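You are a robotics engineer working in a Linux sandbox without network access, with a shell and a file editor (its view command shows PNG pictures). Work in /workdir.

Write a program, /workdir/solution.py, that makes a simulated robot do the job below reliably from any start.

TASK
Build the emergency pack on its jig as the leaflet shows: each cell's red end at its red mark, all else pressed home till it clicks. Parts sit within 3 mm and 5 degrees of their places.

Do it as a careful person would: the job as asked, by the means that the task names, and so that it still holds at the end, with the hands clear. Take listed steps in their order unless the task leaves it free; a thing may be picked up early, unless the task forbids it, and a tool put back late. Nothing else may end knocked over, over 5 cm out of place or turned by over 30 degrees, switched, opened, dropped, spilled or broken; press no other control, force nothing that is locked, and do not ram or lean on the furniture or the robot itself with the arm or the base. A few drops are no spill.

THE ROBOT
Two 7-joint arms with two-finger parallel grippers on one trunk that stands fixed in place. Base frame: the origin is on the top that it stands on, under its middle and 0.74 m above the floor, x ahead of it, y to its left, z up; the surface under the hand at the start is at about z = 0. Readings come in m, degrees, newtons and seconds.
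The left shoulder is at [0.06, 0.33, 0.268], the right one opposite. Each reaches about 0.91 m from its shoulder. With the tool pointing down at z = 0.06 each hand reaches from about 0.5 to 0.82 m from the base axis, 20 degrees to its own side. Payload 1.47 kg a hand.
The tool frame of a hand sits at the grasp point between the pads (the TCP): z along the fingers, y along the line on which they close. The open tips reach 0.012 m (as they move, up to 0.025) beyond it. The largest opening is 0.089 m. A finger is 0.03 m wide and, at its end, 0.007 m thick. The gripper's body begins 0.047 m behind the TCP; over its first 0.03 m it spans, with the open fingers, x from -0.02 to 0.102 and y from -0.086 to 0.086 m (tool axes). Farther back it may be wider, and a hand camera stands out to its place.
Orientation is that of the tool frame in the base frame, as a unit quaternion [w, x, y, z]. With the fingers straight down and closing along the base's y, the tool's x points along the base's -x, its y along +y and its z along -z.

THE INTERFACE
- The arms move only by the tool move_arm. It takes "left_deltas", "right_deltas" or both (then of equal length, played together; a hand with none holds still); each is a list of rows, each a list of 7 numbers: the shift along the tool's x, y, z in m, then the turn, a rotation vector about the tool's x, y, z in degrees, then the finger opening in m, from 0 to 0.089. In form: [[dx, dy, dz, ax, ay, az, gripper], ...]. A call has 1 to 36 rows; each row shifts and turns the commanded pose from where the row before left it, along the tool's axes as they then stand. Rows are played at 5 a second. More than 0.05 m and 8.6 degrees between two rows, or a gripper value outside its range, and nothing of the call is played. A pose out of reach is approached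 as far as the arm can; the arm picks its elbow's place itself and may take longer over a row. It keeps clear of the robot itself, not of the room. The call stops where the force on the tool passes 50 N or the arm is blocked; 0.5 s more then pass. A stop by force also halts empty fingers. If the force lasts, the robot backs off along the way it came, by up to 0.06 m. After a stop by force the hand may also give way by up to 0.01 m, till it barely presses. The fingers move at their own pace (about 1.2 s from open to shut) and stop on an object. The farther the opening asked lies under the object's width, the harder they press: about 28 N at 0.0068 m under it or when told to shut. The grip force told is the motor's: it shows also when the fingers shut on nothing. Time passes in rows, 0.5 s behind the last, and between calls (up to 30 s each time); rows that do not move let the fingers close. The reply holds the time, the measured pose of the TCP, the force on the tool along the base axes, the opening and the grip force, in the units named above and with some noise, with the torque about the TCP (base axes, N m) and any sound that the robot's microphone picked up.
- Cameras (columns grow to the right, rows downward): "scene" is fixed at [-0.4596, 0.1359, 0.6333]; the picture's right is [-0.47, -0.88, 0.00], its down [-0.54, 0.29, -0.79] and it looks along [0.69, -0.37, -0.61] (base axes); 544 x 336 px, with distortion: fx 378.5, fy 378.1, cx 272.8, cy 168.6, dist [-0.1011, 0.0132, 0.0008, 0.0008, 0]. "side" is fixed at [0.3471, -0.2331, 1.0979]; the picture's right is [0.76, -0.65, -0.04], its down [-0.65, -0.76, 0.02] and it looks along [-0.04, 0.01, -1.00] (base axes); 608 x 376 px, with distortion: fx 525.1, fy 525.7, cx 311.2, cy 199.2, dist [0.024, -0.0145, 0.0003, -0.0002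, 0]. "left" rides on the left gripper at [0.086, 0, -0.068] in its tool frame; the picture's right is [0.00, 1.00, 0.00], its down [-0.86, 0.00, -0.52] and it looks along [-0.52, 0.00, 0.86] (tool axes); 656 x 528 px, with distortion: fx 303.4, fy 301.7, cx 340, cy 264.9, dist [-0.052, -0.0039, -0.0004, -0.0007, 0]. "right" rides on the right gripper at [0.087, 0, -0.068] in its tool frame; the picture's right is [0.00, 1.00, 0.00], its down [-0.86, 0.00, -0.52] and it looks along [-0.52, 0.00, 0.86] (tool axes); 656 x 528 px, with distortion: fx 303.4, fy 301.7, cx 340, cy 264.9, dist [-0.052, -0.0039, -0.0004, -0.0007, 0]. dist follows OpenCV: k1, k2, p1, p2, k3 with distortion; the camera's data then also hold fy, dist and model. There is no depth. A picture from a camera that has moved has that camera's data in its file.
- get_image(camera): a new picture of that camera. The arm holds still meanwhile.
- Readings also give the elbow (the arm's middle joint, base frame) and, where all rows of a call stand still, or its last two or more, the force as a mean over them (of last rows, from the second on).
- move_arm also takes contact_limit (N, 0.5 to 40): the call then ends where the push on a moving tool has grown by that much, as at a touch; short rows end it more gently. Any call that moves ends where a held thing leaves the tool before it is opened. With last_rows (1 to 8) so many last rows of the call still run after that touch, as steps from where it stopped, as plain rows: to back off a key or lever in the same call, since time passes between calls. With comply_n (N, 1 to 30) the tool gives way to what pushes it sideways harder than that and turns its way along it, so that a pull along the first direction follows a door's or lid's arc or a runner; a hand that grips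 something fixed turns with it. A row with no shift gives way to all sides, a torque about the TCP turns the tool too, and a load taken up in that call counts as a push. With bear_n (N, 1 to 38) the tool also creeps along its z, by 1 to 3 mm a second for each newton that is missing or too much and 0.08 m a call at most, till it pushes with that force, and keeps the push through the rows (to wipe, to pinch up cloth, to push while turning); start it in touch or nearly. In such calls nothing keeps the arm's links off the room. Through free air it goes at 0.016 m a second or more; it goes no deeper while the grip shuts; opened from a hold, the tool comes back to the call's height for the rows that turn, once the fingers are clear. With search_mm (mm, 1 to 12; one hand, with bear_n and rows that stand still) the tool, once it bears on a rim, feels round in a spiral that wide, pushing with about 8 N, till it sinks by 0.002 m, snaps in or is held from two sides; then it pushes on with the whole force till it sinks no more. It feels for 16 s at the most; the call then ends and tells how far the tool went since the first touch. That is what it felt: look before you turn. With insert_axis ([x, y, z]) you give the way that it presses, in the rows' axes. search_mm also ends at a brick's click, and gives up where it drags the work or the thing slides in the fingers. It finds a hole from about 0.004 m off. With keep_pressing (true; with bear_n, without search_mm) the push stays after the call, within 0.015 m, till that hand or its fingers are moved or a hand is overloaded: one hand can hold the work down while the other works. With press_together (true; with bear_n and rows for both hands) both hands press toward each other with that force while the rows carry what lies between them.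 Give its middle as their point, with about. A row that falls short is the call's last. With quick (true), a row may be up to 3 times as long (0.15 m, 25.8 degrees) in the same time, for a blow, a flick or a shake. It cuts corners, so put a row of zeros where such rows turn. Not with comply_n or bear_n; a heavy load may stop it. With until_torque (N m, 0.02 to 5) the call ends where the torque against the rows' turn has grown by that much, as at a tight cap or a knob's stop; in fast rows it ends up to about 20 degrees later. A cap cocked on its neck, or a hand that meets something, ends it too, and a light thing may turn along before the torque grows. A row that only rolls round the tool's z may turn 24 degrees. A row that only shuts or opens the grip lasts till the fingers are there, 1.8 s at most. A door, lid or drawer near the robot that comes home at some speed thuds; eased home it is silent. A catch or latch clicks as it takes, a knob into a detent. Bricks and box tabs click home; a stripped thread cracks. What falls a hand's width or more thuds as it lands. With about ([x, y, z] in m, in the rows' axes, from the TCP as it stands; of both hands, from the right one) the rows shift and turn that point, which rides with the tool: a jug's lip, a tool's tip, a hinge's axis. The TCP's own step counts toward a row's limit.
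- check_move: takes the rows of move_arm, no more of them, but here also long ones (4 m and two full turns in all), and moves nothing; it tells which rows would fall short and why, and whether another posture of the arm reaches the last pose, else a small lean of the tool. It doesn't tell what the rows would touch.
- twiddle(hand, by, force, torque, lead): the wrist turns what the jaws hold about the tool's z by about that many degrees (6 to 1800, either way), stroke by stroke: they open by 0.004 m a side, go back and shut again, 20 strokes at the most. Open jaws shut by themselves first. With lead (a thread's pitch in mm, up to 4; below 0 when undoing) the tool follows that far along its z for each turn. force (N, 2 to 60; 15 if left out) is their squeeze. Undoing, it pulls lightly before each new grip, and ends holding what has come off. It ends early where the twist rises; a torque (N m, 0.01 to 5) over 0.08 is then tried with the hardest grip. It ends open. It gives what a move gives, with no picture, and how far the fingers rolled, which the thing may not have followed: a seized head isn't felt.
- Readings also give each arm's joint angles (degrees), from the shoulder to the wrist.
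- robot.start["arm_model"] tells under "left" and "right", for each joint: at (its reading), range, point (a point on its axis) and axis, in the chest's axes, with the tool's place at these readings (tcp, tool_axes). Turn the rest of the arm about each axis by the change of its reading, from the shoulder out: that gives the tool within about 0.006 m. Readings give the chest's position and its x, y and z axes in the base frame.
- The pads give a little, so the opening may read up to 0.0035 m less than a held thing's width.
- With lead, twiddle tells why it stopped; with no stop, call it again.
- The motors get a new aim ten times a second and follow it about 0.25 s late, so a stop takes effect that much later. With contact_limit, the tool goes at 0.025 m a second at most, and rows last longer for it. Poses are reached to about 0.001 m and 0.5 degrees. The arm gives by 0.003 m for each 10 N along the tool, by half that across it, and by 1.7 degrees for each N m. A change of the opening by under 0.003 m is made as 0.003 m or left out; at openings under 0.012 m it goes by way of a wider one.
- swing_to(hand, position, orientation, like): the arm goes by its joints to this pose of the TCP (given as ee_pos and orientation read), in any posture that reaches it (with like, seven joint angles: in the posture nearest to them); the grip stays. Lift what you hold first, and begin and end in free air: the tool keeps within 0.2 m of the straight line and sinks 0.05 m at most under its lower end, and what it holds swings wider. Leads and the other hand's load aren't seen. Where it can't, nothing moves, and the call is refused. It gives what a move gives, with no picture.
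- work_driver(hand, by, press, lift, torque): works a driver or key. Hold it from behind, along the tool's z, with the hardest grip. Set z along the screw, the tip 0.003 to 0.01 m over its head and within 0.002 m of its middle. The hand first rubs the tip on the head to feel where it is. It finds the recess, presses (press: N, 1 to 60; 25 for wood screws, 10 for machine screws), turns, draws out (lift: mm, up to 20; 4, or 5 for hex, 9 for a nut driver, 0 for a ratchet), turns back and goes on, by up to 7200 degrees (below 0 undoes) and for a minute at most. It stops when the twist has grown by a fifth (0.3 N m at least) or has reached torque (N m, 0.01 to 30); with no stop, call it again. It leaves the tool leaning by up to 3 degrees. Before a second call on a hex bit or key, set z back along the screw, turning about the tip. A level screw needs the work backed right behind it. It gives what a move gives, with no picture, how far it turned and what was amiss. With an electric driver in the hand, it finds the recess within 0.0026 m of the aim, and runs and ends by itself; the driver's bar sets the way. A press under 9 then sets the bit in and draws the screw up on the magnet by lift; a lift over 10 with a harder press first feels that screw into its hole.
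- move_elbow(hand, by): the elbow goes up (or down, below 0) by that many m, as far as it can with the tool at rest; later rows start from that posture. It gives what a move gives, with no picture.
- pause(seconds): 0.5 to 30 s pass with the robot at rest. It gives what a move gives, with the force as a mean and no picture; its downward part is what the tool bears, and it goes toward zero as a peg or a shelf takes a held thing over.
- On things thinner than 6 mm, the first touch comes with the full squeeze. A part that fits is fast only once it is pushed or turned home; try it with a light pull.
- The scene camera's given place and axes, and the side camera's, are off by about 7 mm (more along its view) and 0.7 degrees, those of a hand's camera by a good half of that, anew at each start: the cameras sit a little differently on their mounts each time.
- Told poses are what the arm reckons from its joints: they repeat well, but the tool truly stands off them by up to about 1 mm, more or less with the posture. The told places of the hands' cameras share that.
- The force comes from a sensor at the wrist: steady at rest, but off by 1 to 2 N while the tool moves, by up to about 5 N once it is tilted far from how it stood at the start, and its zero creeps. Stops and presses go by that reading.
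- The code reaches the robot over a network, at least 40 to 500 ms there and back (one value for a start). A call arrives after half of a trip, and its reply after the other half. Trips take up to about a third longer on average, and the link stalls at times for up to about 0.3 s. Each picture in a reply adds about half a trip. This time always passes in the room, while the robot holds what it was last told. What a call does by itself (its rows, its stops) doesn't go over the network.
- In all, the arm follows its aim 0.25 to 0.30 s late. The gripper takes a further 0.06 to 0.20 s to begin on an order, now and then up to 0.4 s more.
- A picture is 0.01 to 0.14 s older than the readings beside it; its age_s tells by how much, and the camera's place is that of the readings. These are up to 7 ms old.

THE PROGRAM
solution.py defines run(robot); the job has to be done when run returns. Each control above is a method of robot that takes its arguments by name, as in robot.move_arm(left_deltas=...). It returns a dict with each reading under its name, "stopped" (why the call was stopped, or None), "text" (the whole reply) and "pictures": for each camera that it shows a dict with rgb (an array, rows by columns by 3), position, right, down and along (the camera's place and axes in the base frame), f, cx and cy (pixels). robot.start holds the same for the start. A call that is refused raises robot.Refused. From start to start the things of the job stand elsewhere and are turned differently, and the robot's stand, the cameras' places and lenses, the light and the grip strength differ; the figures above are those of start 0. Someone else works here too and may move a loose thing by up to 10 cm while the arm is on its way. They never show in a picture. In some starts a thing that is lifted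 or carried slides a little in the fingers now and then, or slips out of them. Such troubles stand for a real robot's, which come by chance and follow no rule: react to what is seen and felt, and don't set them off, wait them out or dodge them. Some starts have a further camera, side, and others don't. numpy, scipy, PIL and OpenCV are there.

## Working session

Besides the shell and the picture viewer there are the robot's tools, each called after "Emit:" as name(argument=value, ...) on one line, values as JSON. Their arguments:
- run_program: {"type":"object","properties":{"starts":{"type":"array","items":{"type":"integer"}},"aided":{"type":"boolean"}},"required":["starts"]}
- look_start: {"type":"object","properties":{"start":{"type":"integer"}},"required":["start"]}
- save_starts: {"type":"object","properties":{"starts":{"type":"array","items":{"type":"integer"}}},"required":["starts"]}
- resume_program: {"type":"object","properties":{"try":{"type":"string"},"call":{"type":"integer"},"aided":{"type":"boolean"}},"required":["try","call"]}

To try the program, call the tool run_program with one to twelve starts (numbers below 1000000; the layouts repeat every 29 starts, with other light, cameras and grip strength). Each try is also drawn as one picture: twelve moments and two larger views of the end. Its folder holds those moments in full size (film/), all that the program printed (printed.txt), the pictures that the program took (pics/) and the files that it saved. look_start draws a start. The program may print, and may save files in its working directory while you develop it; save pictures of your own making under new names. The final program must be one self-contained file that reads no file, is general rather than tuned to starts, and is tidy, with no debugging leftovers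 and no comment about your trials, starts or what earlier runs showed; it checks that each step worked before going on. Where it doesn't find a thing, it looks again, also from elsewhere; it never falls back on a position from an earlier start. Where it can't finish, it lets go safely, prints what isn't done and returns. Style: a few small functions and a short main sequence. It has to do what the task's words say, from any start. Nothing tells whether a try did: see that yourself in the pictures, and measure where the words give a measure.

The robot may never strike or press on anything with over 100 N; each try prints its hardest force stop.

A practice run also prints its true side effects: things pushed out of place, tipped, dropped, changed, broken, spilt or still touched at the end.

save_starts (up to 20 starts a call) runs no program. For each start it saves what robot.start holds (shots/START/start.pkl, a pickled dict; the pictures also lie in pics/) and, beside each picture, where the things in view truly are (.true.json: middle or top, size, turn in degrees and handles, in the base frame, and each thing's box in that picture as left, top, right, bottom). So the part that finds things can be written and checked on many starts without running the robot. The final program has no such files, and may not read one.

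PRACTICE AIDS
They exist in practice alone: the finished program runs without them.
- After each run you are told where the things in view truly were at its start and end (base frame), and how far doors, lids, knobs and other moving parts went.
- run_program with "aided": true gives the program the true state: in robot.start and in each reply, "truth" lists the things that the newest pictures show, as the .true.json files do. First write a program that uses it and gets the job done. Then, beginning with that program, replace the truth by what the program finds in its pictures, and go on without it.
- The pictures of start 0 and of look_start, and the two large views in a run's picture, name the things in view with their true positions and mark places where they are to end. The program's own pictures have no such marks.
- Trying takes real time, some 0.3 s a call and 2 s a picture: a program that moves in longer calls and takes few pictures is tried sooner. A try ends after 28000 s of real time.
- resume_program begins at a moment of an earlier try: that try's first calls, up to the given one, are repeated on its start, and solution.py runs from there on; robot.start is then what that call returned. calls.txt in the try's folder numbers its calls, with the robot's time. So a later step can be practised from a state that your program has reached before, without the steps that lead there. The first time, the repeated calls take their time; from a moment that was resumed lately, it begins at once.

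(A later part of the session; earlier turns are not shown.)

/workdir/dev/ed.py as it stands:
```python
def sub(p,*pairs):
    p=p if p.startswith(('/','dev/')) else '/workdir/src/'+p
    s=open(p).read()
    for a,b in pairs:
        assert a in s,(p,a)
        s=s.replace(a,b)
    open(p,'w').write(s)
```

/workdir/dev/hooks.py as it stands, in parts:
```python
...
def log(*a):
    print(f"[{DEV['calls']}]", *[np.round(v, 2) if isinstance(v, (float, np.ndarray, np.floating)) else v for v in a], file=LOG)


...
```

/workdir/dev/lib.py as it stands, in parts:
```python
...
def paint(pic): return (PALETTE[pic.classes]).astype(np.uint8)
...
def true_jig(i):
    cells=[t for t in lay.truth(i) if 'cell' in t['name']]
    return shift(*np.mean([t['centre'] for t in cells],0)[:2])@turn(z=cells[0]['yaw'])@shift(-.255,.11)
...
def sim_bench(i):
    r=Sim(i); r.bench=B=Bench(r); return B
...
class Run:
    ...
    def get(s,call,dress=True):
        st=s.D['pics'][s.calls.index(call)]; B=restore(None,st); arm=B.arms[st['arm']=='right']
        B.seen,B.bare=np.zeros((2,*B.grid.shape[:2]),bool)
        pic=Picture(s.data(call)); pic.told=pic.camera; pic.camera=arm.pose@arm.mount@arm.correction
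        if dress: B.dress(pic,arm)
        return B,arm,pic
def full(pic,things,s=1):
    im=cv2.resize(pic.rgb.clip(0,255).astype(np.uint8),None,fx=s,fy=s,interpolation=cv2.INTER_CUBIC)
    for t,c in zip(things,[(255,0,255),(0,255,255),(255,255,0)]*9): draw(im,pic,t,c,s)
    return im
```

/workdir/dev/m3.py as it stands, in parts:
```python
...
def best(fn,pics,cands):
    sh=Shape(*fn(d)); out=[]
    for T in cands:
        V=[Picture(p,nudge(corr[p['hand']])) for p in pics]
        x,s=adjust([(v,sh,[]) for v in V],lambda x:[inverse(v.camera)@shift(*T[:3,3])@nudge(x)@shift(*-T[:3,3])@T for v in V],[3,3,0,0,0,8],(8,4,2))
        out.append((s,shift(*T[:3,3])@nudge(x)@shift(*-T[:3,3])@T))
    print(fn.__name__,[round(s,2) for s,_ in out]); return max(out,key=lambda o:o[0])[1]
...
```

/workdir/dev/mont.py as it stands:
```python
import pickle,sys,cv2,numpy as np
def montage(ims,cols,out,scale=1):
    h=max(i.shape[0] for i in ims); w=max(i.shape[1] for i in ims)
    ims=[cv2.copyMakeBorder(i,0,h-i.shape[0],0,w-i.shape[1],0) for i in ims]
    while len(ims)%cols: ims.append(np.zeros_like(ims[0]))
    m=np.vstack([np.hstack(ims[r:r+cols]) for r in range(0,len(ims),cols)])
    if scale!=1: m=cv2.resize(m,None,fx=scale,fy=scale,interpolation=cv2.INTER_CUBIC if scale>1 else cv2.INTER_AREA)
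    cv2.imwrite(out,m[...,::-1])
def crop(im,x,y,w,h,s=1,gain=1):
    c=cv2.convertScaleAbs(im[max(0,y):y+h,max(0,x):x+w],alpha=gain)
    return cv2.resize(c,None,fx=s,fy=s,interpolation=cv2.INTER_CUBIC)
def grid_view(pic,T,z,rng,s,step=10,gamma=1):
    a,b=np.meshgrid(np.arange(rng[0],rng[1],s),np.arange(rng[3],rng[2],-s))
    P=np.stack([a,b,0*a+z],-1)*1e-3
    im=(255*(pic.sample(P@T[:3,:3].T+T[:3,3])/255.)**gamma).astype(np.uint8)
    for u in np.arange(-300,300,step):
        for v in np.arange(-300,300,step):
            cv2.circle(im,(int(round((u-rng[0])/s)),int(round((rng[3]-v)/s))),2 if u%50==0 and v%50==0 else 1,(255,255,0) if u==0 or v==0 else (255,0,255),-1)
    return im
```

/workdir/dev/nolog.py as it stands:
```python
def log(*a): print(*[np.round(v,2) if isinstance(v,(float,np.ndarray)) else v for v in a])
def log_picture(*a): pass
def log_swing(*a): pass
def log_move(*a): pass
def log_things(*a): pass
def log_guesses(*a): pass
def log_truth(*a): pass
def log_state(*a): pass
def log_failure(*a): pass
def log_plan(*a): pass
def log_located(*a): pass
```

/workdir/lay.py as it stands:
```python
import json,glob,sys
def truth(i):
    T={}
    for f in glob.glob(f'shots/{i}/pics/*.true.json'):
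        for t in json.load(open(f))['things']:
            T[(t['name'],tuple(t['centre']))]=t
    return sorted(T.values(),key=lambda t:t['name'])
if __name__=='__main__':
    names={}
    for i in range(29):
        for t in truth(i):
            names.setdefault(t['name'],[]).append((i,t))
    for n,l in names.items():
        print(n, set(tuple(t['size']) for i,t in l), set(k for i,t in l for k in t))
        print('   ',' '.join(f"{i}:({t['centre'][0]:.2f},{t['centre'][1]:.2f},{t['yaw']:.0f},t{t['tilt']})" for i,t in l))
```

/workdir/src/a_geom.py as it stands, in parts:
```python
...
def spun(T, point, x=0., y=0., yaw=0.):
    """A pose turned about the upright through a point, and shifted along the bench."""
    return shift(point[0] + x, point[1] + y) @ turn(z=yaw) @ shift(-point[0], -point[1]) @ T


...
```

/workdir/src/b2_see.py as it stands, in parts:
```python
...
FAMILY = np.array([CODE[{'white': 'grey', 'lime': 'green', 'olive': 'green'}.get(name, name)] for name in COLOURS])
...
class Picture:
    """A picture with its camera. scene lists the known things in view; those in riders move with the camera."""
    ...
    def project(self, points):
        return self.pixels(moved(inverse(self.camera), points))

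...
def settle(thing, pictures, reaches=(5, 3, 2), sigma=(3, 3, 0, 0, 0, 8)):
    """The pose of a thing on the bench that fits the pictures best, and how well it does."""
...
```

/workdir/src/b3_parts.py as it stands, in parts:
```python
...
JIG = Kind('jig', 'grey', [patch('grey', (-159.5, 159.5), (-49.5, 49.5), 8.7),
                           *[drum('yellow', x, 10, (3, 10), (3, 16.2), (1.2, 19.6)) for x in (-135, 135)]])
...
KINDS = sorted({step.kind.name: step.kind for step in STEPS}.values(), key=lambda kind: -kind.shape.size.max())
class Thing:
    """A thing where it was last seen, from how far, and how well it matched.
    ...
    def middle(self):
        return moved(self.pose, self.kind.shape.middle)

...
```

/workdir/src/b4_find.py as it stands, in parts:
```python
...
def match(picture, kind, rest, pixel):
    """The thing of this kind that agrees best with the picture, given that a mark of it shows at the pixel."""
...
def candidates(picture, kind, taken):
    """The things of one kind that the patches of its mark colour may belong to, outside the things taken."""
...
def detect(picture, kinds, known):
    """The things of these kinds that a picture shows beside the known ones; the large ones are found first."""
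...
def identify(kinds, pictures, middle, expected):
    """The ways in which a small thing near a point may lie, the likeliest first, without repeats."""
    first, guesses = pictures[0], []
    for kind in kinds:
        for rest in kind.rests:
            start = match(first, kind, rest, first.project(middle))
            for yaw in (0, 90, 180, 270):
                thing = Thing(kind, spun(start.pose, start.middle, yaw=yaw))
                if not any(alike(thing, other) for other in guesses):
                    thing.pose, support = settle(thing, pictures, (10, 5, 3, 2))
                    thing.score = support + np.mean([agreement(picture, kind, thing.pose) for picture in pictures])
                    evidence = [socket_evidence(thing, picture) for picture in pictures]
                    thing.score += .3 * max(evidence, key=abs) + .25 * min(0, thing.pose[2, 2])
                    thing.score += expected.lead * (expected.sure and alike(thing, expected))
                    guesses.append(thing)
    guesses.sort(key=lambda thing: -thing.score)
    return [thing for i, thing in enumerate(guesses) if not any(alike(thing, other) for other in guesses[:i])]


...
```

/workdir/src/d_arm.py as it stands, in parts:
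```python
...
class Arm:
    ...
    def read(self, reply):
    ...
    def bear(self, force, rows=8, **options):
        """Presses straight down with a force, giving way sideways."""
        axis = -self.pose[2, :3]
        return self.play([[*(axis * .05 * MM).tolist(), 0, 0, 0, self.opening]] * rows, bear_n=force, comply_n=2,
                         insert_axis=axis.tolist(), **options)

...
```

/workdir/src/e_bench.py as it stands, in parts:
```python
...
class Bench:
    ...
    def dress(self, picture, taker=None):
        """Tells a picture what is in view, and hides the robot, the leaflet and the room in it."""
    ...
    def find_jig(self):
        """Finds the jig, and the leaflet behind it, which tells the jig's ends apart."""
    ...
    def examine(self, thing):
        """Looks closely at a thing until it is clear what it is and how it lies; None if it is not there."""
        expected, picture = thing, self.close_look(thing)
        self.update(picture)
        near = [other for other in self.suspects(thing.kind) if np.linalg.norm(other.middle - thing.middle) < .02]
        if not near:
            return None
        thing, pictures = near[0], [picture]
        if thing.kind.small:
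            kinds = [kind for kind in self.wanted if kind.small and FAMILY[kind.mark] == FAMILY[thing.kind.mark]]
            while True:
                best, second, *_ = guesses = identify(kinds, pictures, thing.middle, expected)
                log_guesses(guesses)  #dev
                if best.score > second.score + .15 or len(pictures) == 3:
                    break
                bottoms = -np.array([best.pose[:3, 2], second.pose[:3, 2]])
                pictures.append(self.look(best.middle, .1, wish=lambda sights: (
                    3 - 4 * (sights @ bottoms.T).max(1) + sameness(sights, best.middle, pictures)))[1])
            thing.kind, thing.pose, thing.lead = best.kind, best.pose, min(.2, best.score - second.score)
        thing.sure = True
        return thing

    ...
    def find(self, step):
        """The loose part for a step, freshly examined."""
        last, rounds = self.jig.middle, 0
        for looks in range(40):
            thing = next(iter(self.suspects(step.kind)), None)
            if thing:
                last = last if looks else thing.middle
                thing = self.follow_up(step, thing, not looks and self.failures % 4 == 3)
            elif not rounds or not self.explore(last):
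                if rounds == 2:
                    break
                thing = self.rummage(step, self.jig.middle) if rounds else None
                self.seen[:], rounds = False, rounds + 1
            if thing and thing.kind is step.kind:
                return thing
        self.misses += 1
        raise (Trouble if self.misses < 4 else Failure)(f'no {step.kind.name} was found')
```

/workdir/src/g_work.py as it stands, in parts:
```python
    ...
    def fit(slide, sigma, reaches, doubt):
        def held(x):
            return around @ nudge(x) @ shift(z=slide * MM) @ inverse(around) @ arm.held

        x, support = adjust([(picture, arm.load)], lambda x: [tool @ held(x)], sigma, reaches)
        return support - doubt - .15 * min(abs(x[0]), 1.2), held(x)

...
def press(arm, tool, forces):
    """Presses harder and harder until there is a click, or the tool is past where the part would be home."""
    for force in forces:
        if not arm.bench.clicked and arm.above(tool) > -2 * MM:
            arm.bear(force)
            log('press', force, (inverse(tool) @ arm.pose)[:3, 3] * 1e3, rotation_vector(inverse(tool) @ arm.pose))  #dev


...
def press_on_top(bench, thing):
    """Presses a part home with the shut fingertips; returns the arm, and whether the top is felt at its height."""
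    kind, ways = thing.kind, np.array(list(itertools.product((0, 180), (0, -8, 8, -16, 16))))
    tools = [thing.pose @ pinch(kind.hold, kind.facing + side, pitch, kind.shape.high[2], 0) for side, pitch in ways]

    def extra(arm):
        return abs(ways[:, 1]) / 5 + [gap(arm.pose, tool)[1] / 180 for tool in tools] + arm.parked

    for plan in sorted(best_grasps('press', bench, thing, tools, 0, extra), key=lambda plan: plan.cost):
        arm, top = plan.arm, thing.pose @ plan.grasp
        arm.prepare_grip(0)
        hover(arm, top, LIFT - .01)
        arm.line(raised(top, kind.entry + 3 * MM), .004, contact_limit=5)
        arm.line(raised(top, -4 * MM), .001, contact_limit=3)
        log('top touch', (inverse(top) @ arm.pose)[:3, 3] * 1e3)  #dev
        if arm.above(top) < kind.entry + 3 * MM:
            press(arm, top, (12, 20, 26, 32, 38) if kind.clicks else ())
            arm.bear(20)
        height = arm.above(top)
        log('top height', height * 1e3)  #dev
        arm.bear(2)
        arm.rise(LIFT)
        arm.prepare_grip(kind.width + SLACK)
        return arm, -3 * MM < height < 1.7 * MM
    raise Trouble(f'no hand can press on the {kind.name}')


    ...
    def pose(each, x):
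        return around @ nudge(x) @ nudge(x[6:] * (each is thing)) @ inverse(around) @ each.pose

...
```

```bash
cd /workdir; ./r <<'E'
from ed import *
sub('b4_find.py',('''            start = match(first, kind, rest, first.project(middle))
            for yaw in (0, 90, 180, 270):
                thing = Thing(kind, spun(start.pose, start.middle, yaw=yaw))
''','''            rough = match(first, kind, rest, first.project(middle))
            fits = [settle(Thing(kind, spun(rough.pose, rough.middle, yaw=yaw)), pictures, (12, 8, 4)) for yaw in (0, 30, 60)]
            start = Thing(kind, max(fits, key=lambda fit: fit[1])[0])
            for yaw in (0, 90, 180, 270):
                thing = Thing(kind, spun(start.pose, start.middle, yaw=yaw))
'''))
sub('e_bench.py',('if best.score > second.score + .15 or len','if best.score > max(1.3, second.score + .15) or len'),
('''                self.seen[:], rounds = False, rounds + 1
''','''                self.seen[:], rounds = False, rounds + 1
                for other in self.loose:
                    other.sure &= not self.misses or other is thing
'''))
sub('g_work.py',('''            press(arm, top, (12, 20, 26, 32, 38) if kind.clicks else ())
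''','''            arm.bear(11)
            press(arm, top, (20, 26, 32, 38) if kind.clicks else ())
'''))
E
cat > dev/idtest.py <<'E'
from lib import *
import re
for r,st in [a.split(':') for a in sys.argv[1:]]:
    R=Run(r,st); L=open(R.dir+'/log.txt',errors='ignore').read()
    for m in re.finditer(r'\[(\d+)\] things ([^\n]*)\n\[\1\] guess ([^\n]*)',L):
        c=int(m[1]); B,arm,pic=R.get(c)
        name=m[3][:4]; k0=next(k for k in KINDS if k.name[:4]==name)
        kinds=[k for k in B.wanted if k.small and FAMILY[k.mark]==FAMILY[k0.mark]]
        th=detect(pic,B.wanted,[B.jig,*B.seated]); th=[t for t in th if t.kind in kinds]
        if not th: continue
        t=min(th,key=lambda t:t.distance); t0=time.time()
        g=identify(kinds,[pic],t.middle,t)
        new=' '.join(f'{x.kind.name[:4]}:{x.score:.2f}/{x.pose[2,2]:.0f}' for x in g[:2])
        print(r,st,c,'|',' '.join(m[3].split()[:2]),'|',new,f'{time.time()-t0:.1f}s')
E
OMP_NUM_THREADS=1 PYTHONPATH=dev python3 dev/idtest.py 42:175 42:174 42:177
```

```text
Traceback (most recent call last):
  File "/workdir/dev/idtest.py", line 1, in <module>
    from lib import *
  File "/workdir/dev/lib.py", line 2, in <module>
    from mont import *
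  File "/workdir/dev/mont.py", line 1, in <module>
    import pickle,sys,cv2,numpy as np
ModuleNotFoundError: No module named 'cv2'
```

```bash
cd /workdir; cat r; OMP_NUM_THREADS=1 python3 dev/idtest.py 42:175 42:174 42:177
```

```text
#!/bin/bash
cd /workdir; cat > /tmp/t_$$.py; OMP_NUM_THREADS=1 PYTHONPATH=$PYTHONPATH:/workdir/dev python3 /tmp/t_$$.py "$@"
42 175 116 | butt:1.88/1/0 butt:1.74/0/130 | butt:1.96/1 butt:1.74/0 0.4s
42 175 128 | butt:1.16/0/-8 butt:1.00/0/172 | fuse:1.97/0 fuse:1.27/0 0.4s
42 174 121 | fuse:1.80/0/-77 fuse:1.38/0/-168 | fuse:1.80/0 butt:1.28/0 0.4s
42 174 141 | fuse:2.03/1/0 fuse:1.17/0/-136 | fuse:1.83/1 fuse:1.17/0 0.3s
42 174 167 | rela:1.62/1/0 rela:1.59/0/62 | rela:1.62/1 rela:1.58/0 0.2s
42 174 201 | gree:2.37/0/166 gree:1.62/0/179 | gree:2.37/0 gree:1.63/0 0.5s
42 174 219 | gree:2.62/0/136 gree:1.85/0/46 | gree:2.42/0 gree:1.85/0 0.4s
42 174 241 | gree:1.78/1/0 gree:1.45/0/-145 | gree:1.59/1 gree:1.45/0 0.4s
42 174 271 | oran:1.54/0/-111 oran:1.29/0/71 | oran:1.51/0 oran:1.29/0 0.3s
42 174 289 | oran:1.96/0/-1 oran:1.48/0/179 | oran:1.76/0 oran:1.47/0 0.2s
42 174 308 | oran:1.94/1/0 oran:1.24/0/-159 | oran:1.74/1 oran:1.23/0 0.2s
42 174 336 | cord:1.55/0/-44 cord:1.55/0/136 | cord:1.55/0 cord:1.54/0 0.2s
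42 174 363 | cord:1.63/1/0 cord:1.24/0/-129 | cord:1.43/1 cord:1.24/0 0.2s
42 174 394 | cord:1.65/0/160 cord:1.64/0/-20 | cord:1.65/0 cord:1.65/0 0.2s
42 174 418 | cord:1.77/1/0 cord:1.54/0/-132 | cord:1.61/1 cord:1.54/0 0.2s
42 174 588 | lens:1.92/1/0 lens:1.76/0/131 | lens:1.92/1 lens:1.73/0 0.2s
42 174 613 | butt:1.91/1/0 butt:1.77/0/-105 | butt:1.84/1 butt:1.78/0 0.2s
42 177 129 | fuse:1.34/0/-21 butt:1.03/0/17 | fuse:1.34/0 fuse:1.02/0 0.3s
42 177 151 | fuse:1.94/1/0 fuse:1.51/0/23 | fuse:1.74/1 butt:1.27/0 0.4s
42 177 179 | rela:1.61/1/0 rela:1.14/0/8 | rela:1.61/1 rela:1.10/0 0.2s
42 177 213 | gree:1.98/0/22 gree:1.72/0/22 | gree:1.96/0 gree:1.75/0 0.4s
42 177 234 | gree:1.93/0/45 gree:1.76/0/-135 | gree:1.76/0 gree:1.74/0 0.4s
42 177 257 | gree:1.83/1/0 gree:1.79/0/-83 | gree:1.78/0 gree:1.64/1 0.4s
42 177 289 | oran:1.69/0/-55 oran:1.47/0/125 | oran:1.67/0 oran:1.49/0 0.2s
42 177 306 | oran:1.71/0/-56 oran:1.33/0/125 | oran:1.51/0 oran:1.33/0 0.2s
42 177 329 | oran:1.63/1/0 oran:0.91/0/86 | oran:1.43/1 oran:0.92/0 0.2s
42 177 359 | cord:1.80/0/-167 cord:1.57/0/107 | cord:1.81/0 cord:1.57/0 0.2s
42 177 378 | cord:2.56/0/24 cord:1.72/0/-156 | cord:2.36/0 cord:1.70/0 0.2s
42 177 398 | cord:1.69/1/0 cord:1.48/0/25 | cord:1.54/1 cord:1.50/0 0.2s
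42 177 431 | cord:1.96/0/-150 cord:1.96/0/30 | cord:1.96/0 cord:1.96/0 0.2s
42 177 454 | cord:2.50/0/-69 cord:1.68/0/111 | cord:2.30/0 cord:1.67/0 0.2s
42 177 477 | cord:1.56/0/136 cord:1.55/1/0 | cord:1.56/0 cord:1.43/0 0.2s
42 177 641 | lens:1.52/1/0 lens:1.32/0/-50 | lens:1.52/1 lens:1.37/0 0.2s
42 177 670 | butt:1.94/1/0 butt:1.81/0/113 | butt:1.94/1 butt:1.75/0 0.2s
```

```bash
cd /workdir; python3 dev/build.py final; wc solution.py
```

```text
1970 lines
  1970  13033 102414 solution.py
```

Emit:
run_program(starts=[181,183])

```text
start 181: the program ran to its end; ended at 1210 s after 624 calls; force stops 0; side effects: none; picture: runs/043_start181/film.png
truly, at the start (base frame, m): white pack case middle [0.133, -0.086, 0.008], turned 94.0 degrees; charger board middle [0.39, 0.16, 0.01], turned -14.0 degrees; yellow cell middle [0.224, -0.269, 0.015], turned -97.0 degrees; yellow cell middle [0.218, -0.317, 0.015], turned -97.0 degrees; yellow cell middle [0.213, -0.365, 0.015], turned -97.0 degrees; blue relay middle [0.099, 0.166, 0.009], turned 50.0 degrees; red fuse middle [0.476, 0.151, 0.006], turned -171.0 degrees; orange mains terminal middle [0.486, -0.081, 0.007], turned -155.0 degrees; green lamp terminal middle [0.491, 0.205, 0.007], turned 84.0 degrees; cord grip middle [0.363, 0.248, 0.006], turned 75.0 degrees; cord grip middle [0.249, 0.162, 0.006], turned 92.0 degrees; long pack lid middle [0.329, -0.381, 0.015], turned -78.0 degrees; grey terminal cover middle [0.471, -0.293, 0.015], turned -106.0 degrees; red test button middle [0.18, -0.455, 0.007], turned 163.0 degrees; green charge lens middle [0.289, -0.529, 0.007], turned 12.0 degrees; emergency pack leaflet middle [0.653, 0.012, 0.133], turned -102.0 degrees
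truly, at the end (base frame, m): white pack case middle [0.358, -0.074, 0.018], turned -97.0 degrees; charger board middle [0.362, -0.032, 0.026], turned -97.0 degrees; yellow cell middle [0.35, -0.142, 0.026], turned 83.0 degrees; yellow cell middle [0.354, -0.108, 0.026], turned -97.0 degrees; yellow cell middle [0.346, -0.176, 0.026], turned -97.0 degrees; blue relay middle [0.373, -0.029, 0.027], turned 83.0 degrees; red fuse middle [0.35, -0.026, 0.026], turned 83.0 degrees; orange mains terminal middle [0.378, 0.008, 0.026], turned 83.0 degrees; green lamp terminal middle [0.356, 0.011, 0.026], turned -97.0 degrees; cord grip middle [0.359, 0.038, 0.023], turned 83.0 degrees; cord grip middle [0.383, 0.035, 0.023], turned -96.0 degrees; long pack lid middle [0.354, -0.106, 0.029], turned -97.0 degrees; grey terminal cover middle [0.369, 0.023, 0.029], turned -97.0 degrees; red test button middle [0.362, -0.036, 0.047], turned -57.0 degrees; green charge lens middle [0.358, -0.071, 0.047], turned 134.0 degrees
The pack is built.

start 183: the program ran to its end; ended at 997 s after 647 calls; force stops 0; side effects: none; picture: runs/043_start183/film.png
truly, at the start (base frame, m): white pack case middle [0.487, -0.102, 0.008], turned -5.0 degrees; charger board middle [0.101, 0.139, 0.01], turned 147.0 degrees; yellow cell middle [0.675, -0.114, 0.015], turned -4.0 degrees; yellow cell middle [0.723, -0.117, 0.015], turned -4.0 degrees; yellow cell middle [0.771, -0.12, 0.015], turned -4.0 degrees; blue relay middle [0.297, 0.118, 0.009], turned 79.0 degrees; red fuse middle [0.312, -0.195, 0.006], turned -52.0 degrees; orange mains terminal middle [0.213, -0.092, 0.007], turned 121.0 degrees; green lamp terminal middle [0.189, -0.046, 0.007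], turned 99.0 degrees; cord grip middle [0.269, -0.124, 0.006], turned -162.0 degrees; cord grip middle [0.257, -0.052, 0.006], turned 15.0 degrees; long pack lid middle [0.774, 0.128, 0.015], turned 77.0 degrees; grey terminal cover middle [0.859, -0.191, 0.015], turned -32.0 degrees; red test button middle [0.595, -0.239, 0.007], turned 19.0 degrees; green charge lens middle [0.617, 0.1, 0.007], turned 83.0 degrees; emergency pack leaflet middle [0.47, 0.311, 0.133], turned -10.0 degrees
truly, at the end (base frame, m): white pack case middle [0.409, 0.018, 0.024], turned -6.0 degrees; charger board middle [0.435, 0.01, 0.04], turned -5.0 degrees; yellow cell middle [0.675, -0.114, 0.015], turned -4.0 degrees; yellow cell middle [0.723, -0.117, 0.015], turned -4.0 degrees; yellow cell middle [0.771, -0.12, 0.015], turned -4.0 degrees; blue relay middle [0.297, 0.118, 0.009], turned 79.0 degrees; red fuse middle [0.312, -0.195, 0.006], turned -52.0 degrees; orange mains terminal middle [0.213, -0.092, 0.007], turned 121.0 degrees; green lamp terminal middle [0.189, -0.046, 0.007], turned 99.0 degrees; cord grip middle [0.269, -0.124, 0.006], turned -162.0 degrees; cord grip middle [0.257, -0.052, 0.006], turned 15.0 degrees; long pack lid middle [0.774, 0.128, 0.015], turned 77.0 degrees; grey terminal cover middle [0.859, -0.191, 0.015], turned -32.0 degrees; red test button middle [0.595, -0.239, 0.007], turned 19.0 degrees; green charge lens middle [0.617, 0.1, 0.007], turned 83.0 degrees
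Trying again: the board did not go into its seat.
Trying again: the board slipped out of the fingers.
Trying again: the board did not go into its seat.
Trying again: the board did not go into its seat.
Trying again: the board did not go into its seat.
Trying again: the board slipped out of the fingers.
Trying again: the board did not go into its seat.
Trying again: the board did not go into its seat.
Trying again: the board did not go into its seat.
Trying again: the board did not go into its seat.
Trying again: the board did not go into its seat.
Trying again: the board did not go into its seat.
Trying again: the board did not go into its seat.
Trying again: the board did not go into its seat.
Trying again: the board did not go into its seat.
Trying again: the board did not go into its seat.
Stopped: the board could not be fitted. Not fitted: board, fuse, relay, green terminal, orange terminal, cord grip, cord grip, cell, cell, cell, lid, cover, lens, button
```

```bash
cd /workdir; sed -n 40,110p runs/043_start183/calls.txt | cut -c1-230; ls runs/043_start183/pics | grep png | head -40 | tr '\n' ' '
```

```text
40 72.9 s swing_to
41 74.7 s swing_to
42 74.8 s get_image
43 77.8 s swing_to
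44 79.6 s swing_to
45 81.4 s swing_to
46 104.4 s swing_to
47 106.9 s swing_to
48 109.1 s swing_to
49 111.1 s swing_to
50 111.2 s get_image
51 115.7 s swing_to
52 117.8 s swing_to
53 118.0 s get_image
54 121.2 s swing_to
55 123.7 s swing_to
56 156.6 s swing_to
57 156.7 s get_image
58 158.7 s swing_to
59 158.8 s get_image
60 161.7 s move_arm
61 162.8 s swing_to
62 162.9 s get_image
63 164.0 s move_arm
64 165.8 s move_arm
65 167.8 s move_arm
66 169.1 s move_arm
67 170.0 s swing_to
68 171.4 s swing_to
69 171.5 s get_image
70 172.8 s move_arm
71 174.2 s move_arm
72 176.4 s move_arm
73 178.6 s move_arm
74 180.9 s move_arm
75 183.1 s move_arm
76 183.2 s get_image
77 184.9 s move_arm
78 185.7 s move_arm
79 187.0 s move_arm
80 187.1 s get_image
81 188.9 s move_arm
82 191.0 s swing_to
83 193.1 s swing_to
84 195.1 s swing_to
85 195.2 s get_image
86 198.3 s move_arm
87 199.4 s swing_to
88 201.0 s swing_to
89 201.1 s get_image
90 202.2 s move_arm
91 204.0 s move_arm
92 205.4 s move_arm
93 206.7 s move_arm
94 208.4 s swing_to
95 213.6 s swing_to
96 214.6 s swing_to
97 214.7 s get_image
98 216.1 s move_arm
99 217.8 s move_arm
100 219.2 s move_arm
101 220.2 s move_arm
102 221.1 s swing_to
103 221.2 s get_image
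104 222.5 s move_arm
105 224.3 s move_arm
106 225.7 s move_arm
107 226.5 s move_arm
108 227.4 s swing_to
109 227.5 s get_image
110 228.8 s move_arm
000_left.png 000_right.png 000_scene.png 000_side.png 007_left.png 009_left.png 012_left.png 014_left.png 016_left.png 022_right.png 024_right.png 026_right.png 029_right.png 031_right.png 036_left.png 039_left.png 044_right.png 047_right.png 049_right.png 053_right.png 064_right.png 068_right.png 073_left.png 075_left.png 078_left.png 086_left.png 094_left.png 099_left.png 104_right.png 109_right.png 118_right.png 124_right.png 131_right.png 143_right.png 146_right.png 150_right.png 152_right.png 159_right.png 167_right.png 173_right.png 
```

View /workdir/runs/043_start183/film.png

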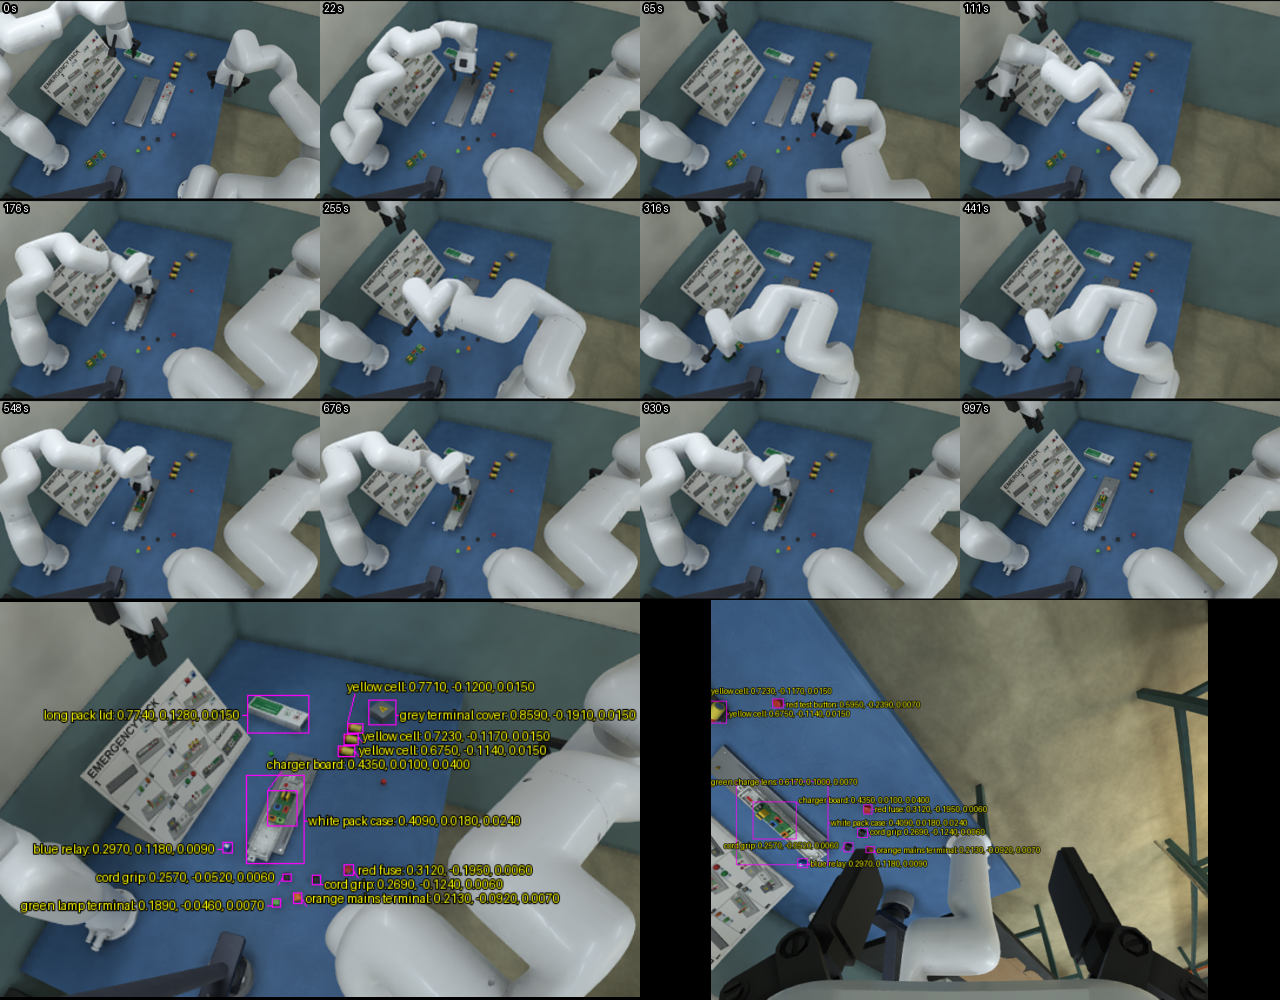

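Emit:
save_starts(starts=[183])

```text
shots/183: start.pkl, pics/000_scene.true.json, pics/000_right.true.json, pics/000_left.true.json, pics/000_side.true.json
```

```bash
cd /workdir; cat dev/jigtest.py; ./r <<'E'
from lib import *
B=sim_bench(183)
shots=B.robot.start['pictures']
pictures=[Picture(d) for d in shots.values()]
ims=[]
for name,p in zip(shots,pictures):
    B.dress(p,next((a for a in B.arms if a.name==name),None))
    js=list(candidates(p,JIG,[]))
    print(name,[(j.middle.round(3),round(j.score,2)) for j in js])
    ims+= [full(p,js),paint(p)]
B.find_jig(); print(B.jig.middle, true_jig(183)[:3,3])
montage(ims,4,'/workdir/view/a.png')
E
```

```text
from lib import *
import lib
L=[]
lib.log=lambda *a: L.append(a)
for i in map(int,sys.argv[1:]):
    B=sim_bench(i); L.clear()
    try: B.find_jig()
    except Exception as e: print(i,'FAIL',repr(e),L); continue
    try:
        T=true_jig(i); F=true_leaflet(i)@LEAN
        print(i,i%29,'jig %.0f %.1f'%(gap(T,B.jig.pose)[0]*1e3,gap(T,B.jig.pose)[1]),'leaf %.0f %.1f'%(gap(F,B.leaflet.pose)[0]*1e3,gap(F,B.leaflet.pose)[1]),'%.2f'%L[0][1],L[0][2],flush=True)
    except Exception as e: print(i,'no truth',L)
scene [(array([0.471, 0.015, 0.014]), np.float64(0.8))]
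right []
left [(array([0.47 , 0.011, 0.014]), np.float64(0.8))]
side [(array([ 0.472, -0.   ,  0.014]), np.float64(0.78))]
leaflet 1.08 [0.06, 1.08]
[0.47019989 0.01136529 0.01415   ] [0.47629438 0.01051995 0.        ]
```

View /workdir/view/a.png

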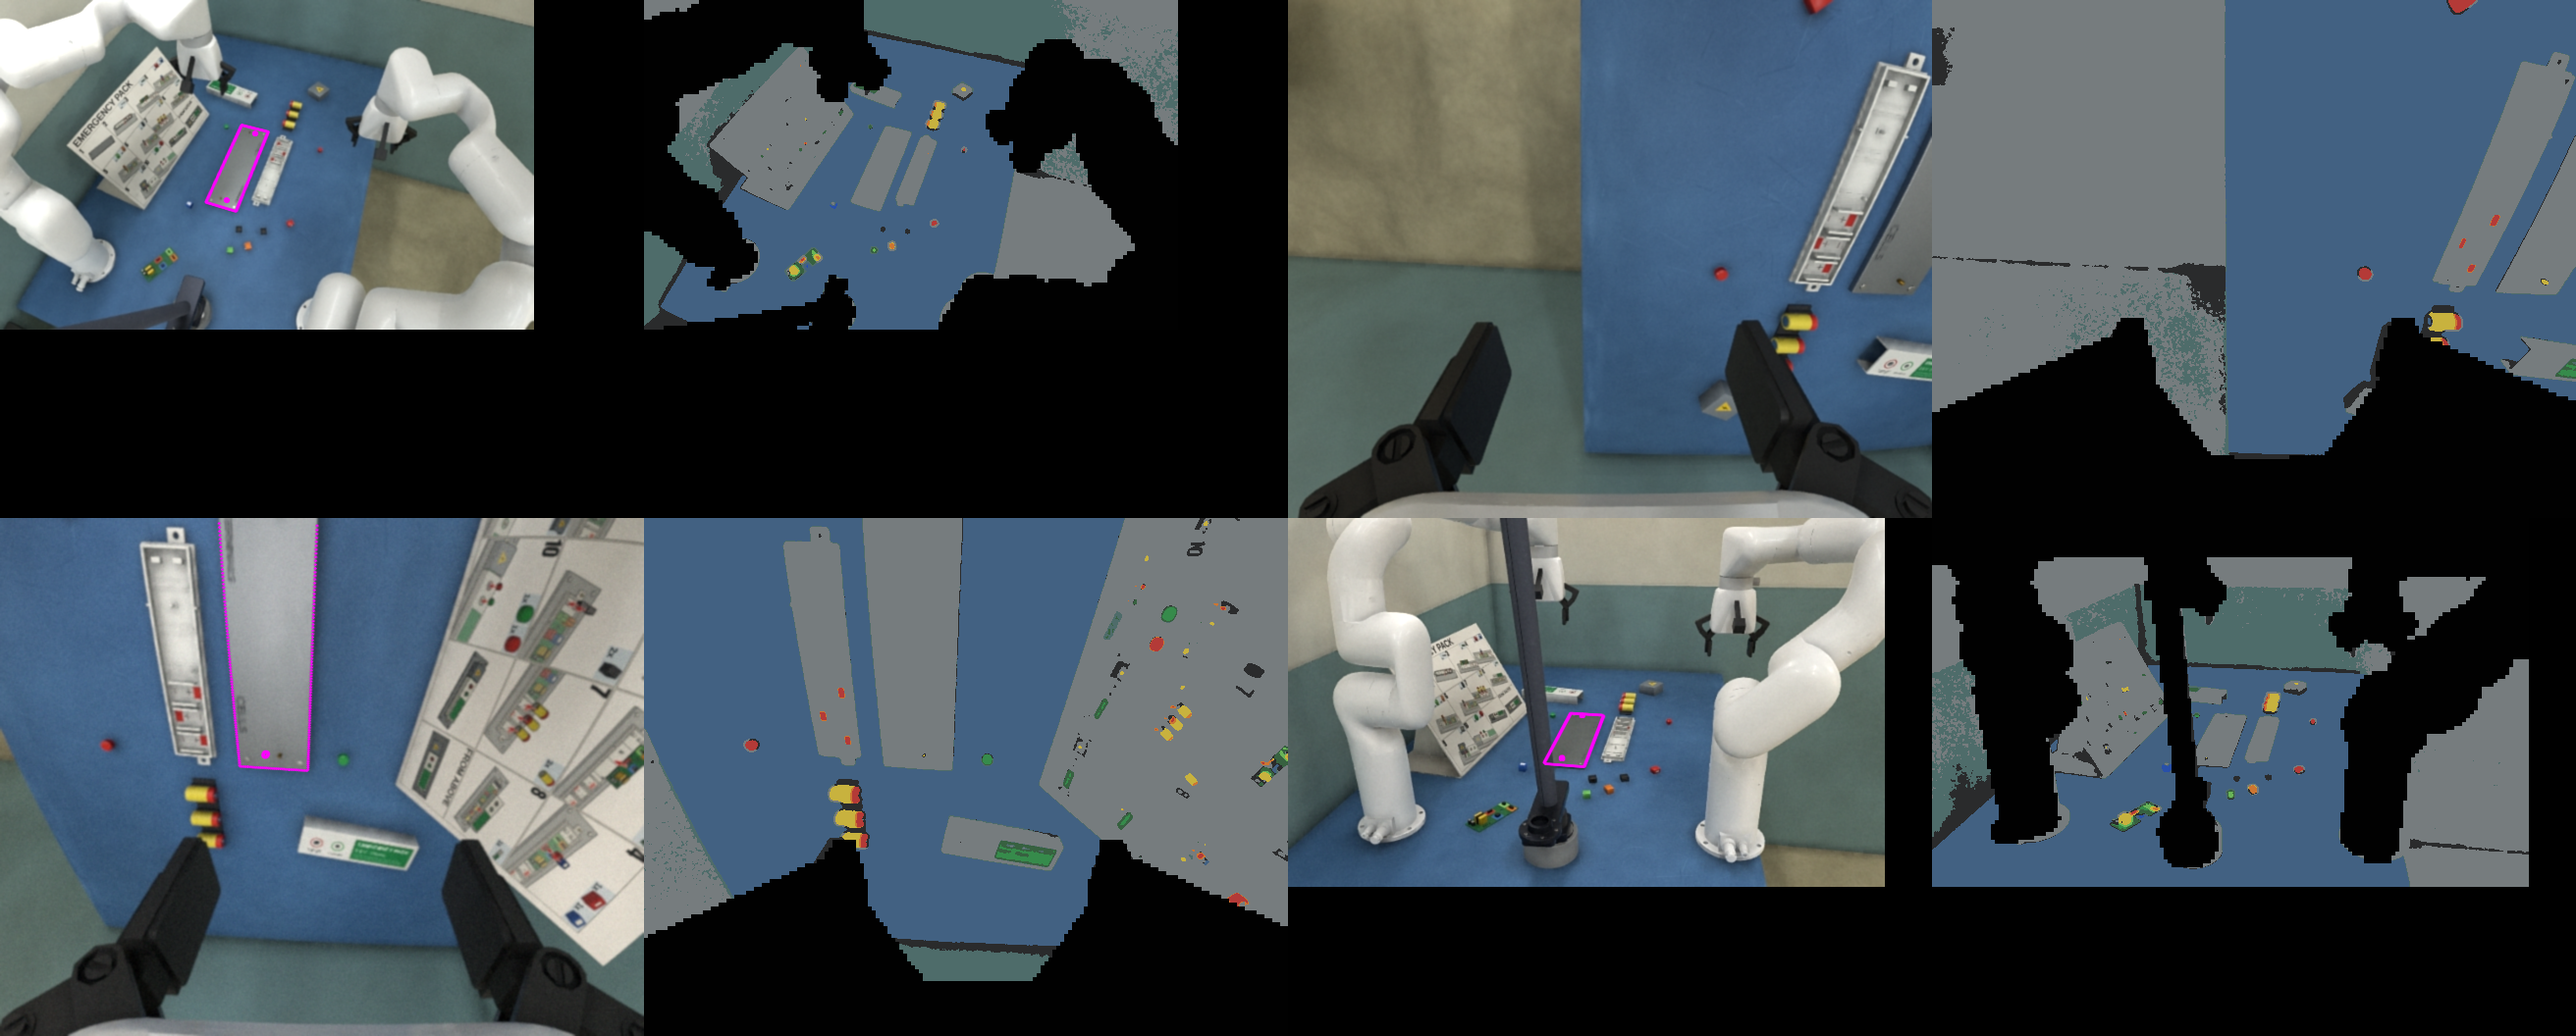

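```bash
cd /workdir; ./r <<'E'
from lib import *
ims=[cv2.imread(f'/workdir/runs/043_start183/pics/{n}.png')[...,::-1].copy() for n in ('036_left','039_left','073_left','075_left','078_left','086_left','094_left','099_left','118_right')]
montage(ims,3,'/workdir/view/a.png')
E
```

```text
(no output)
```

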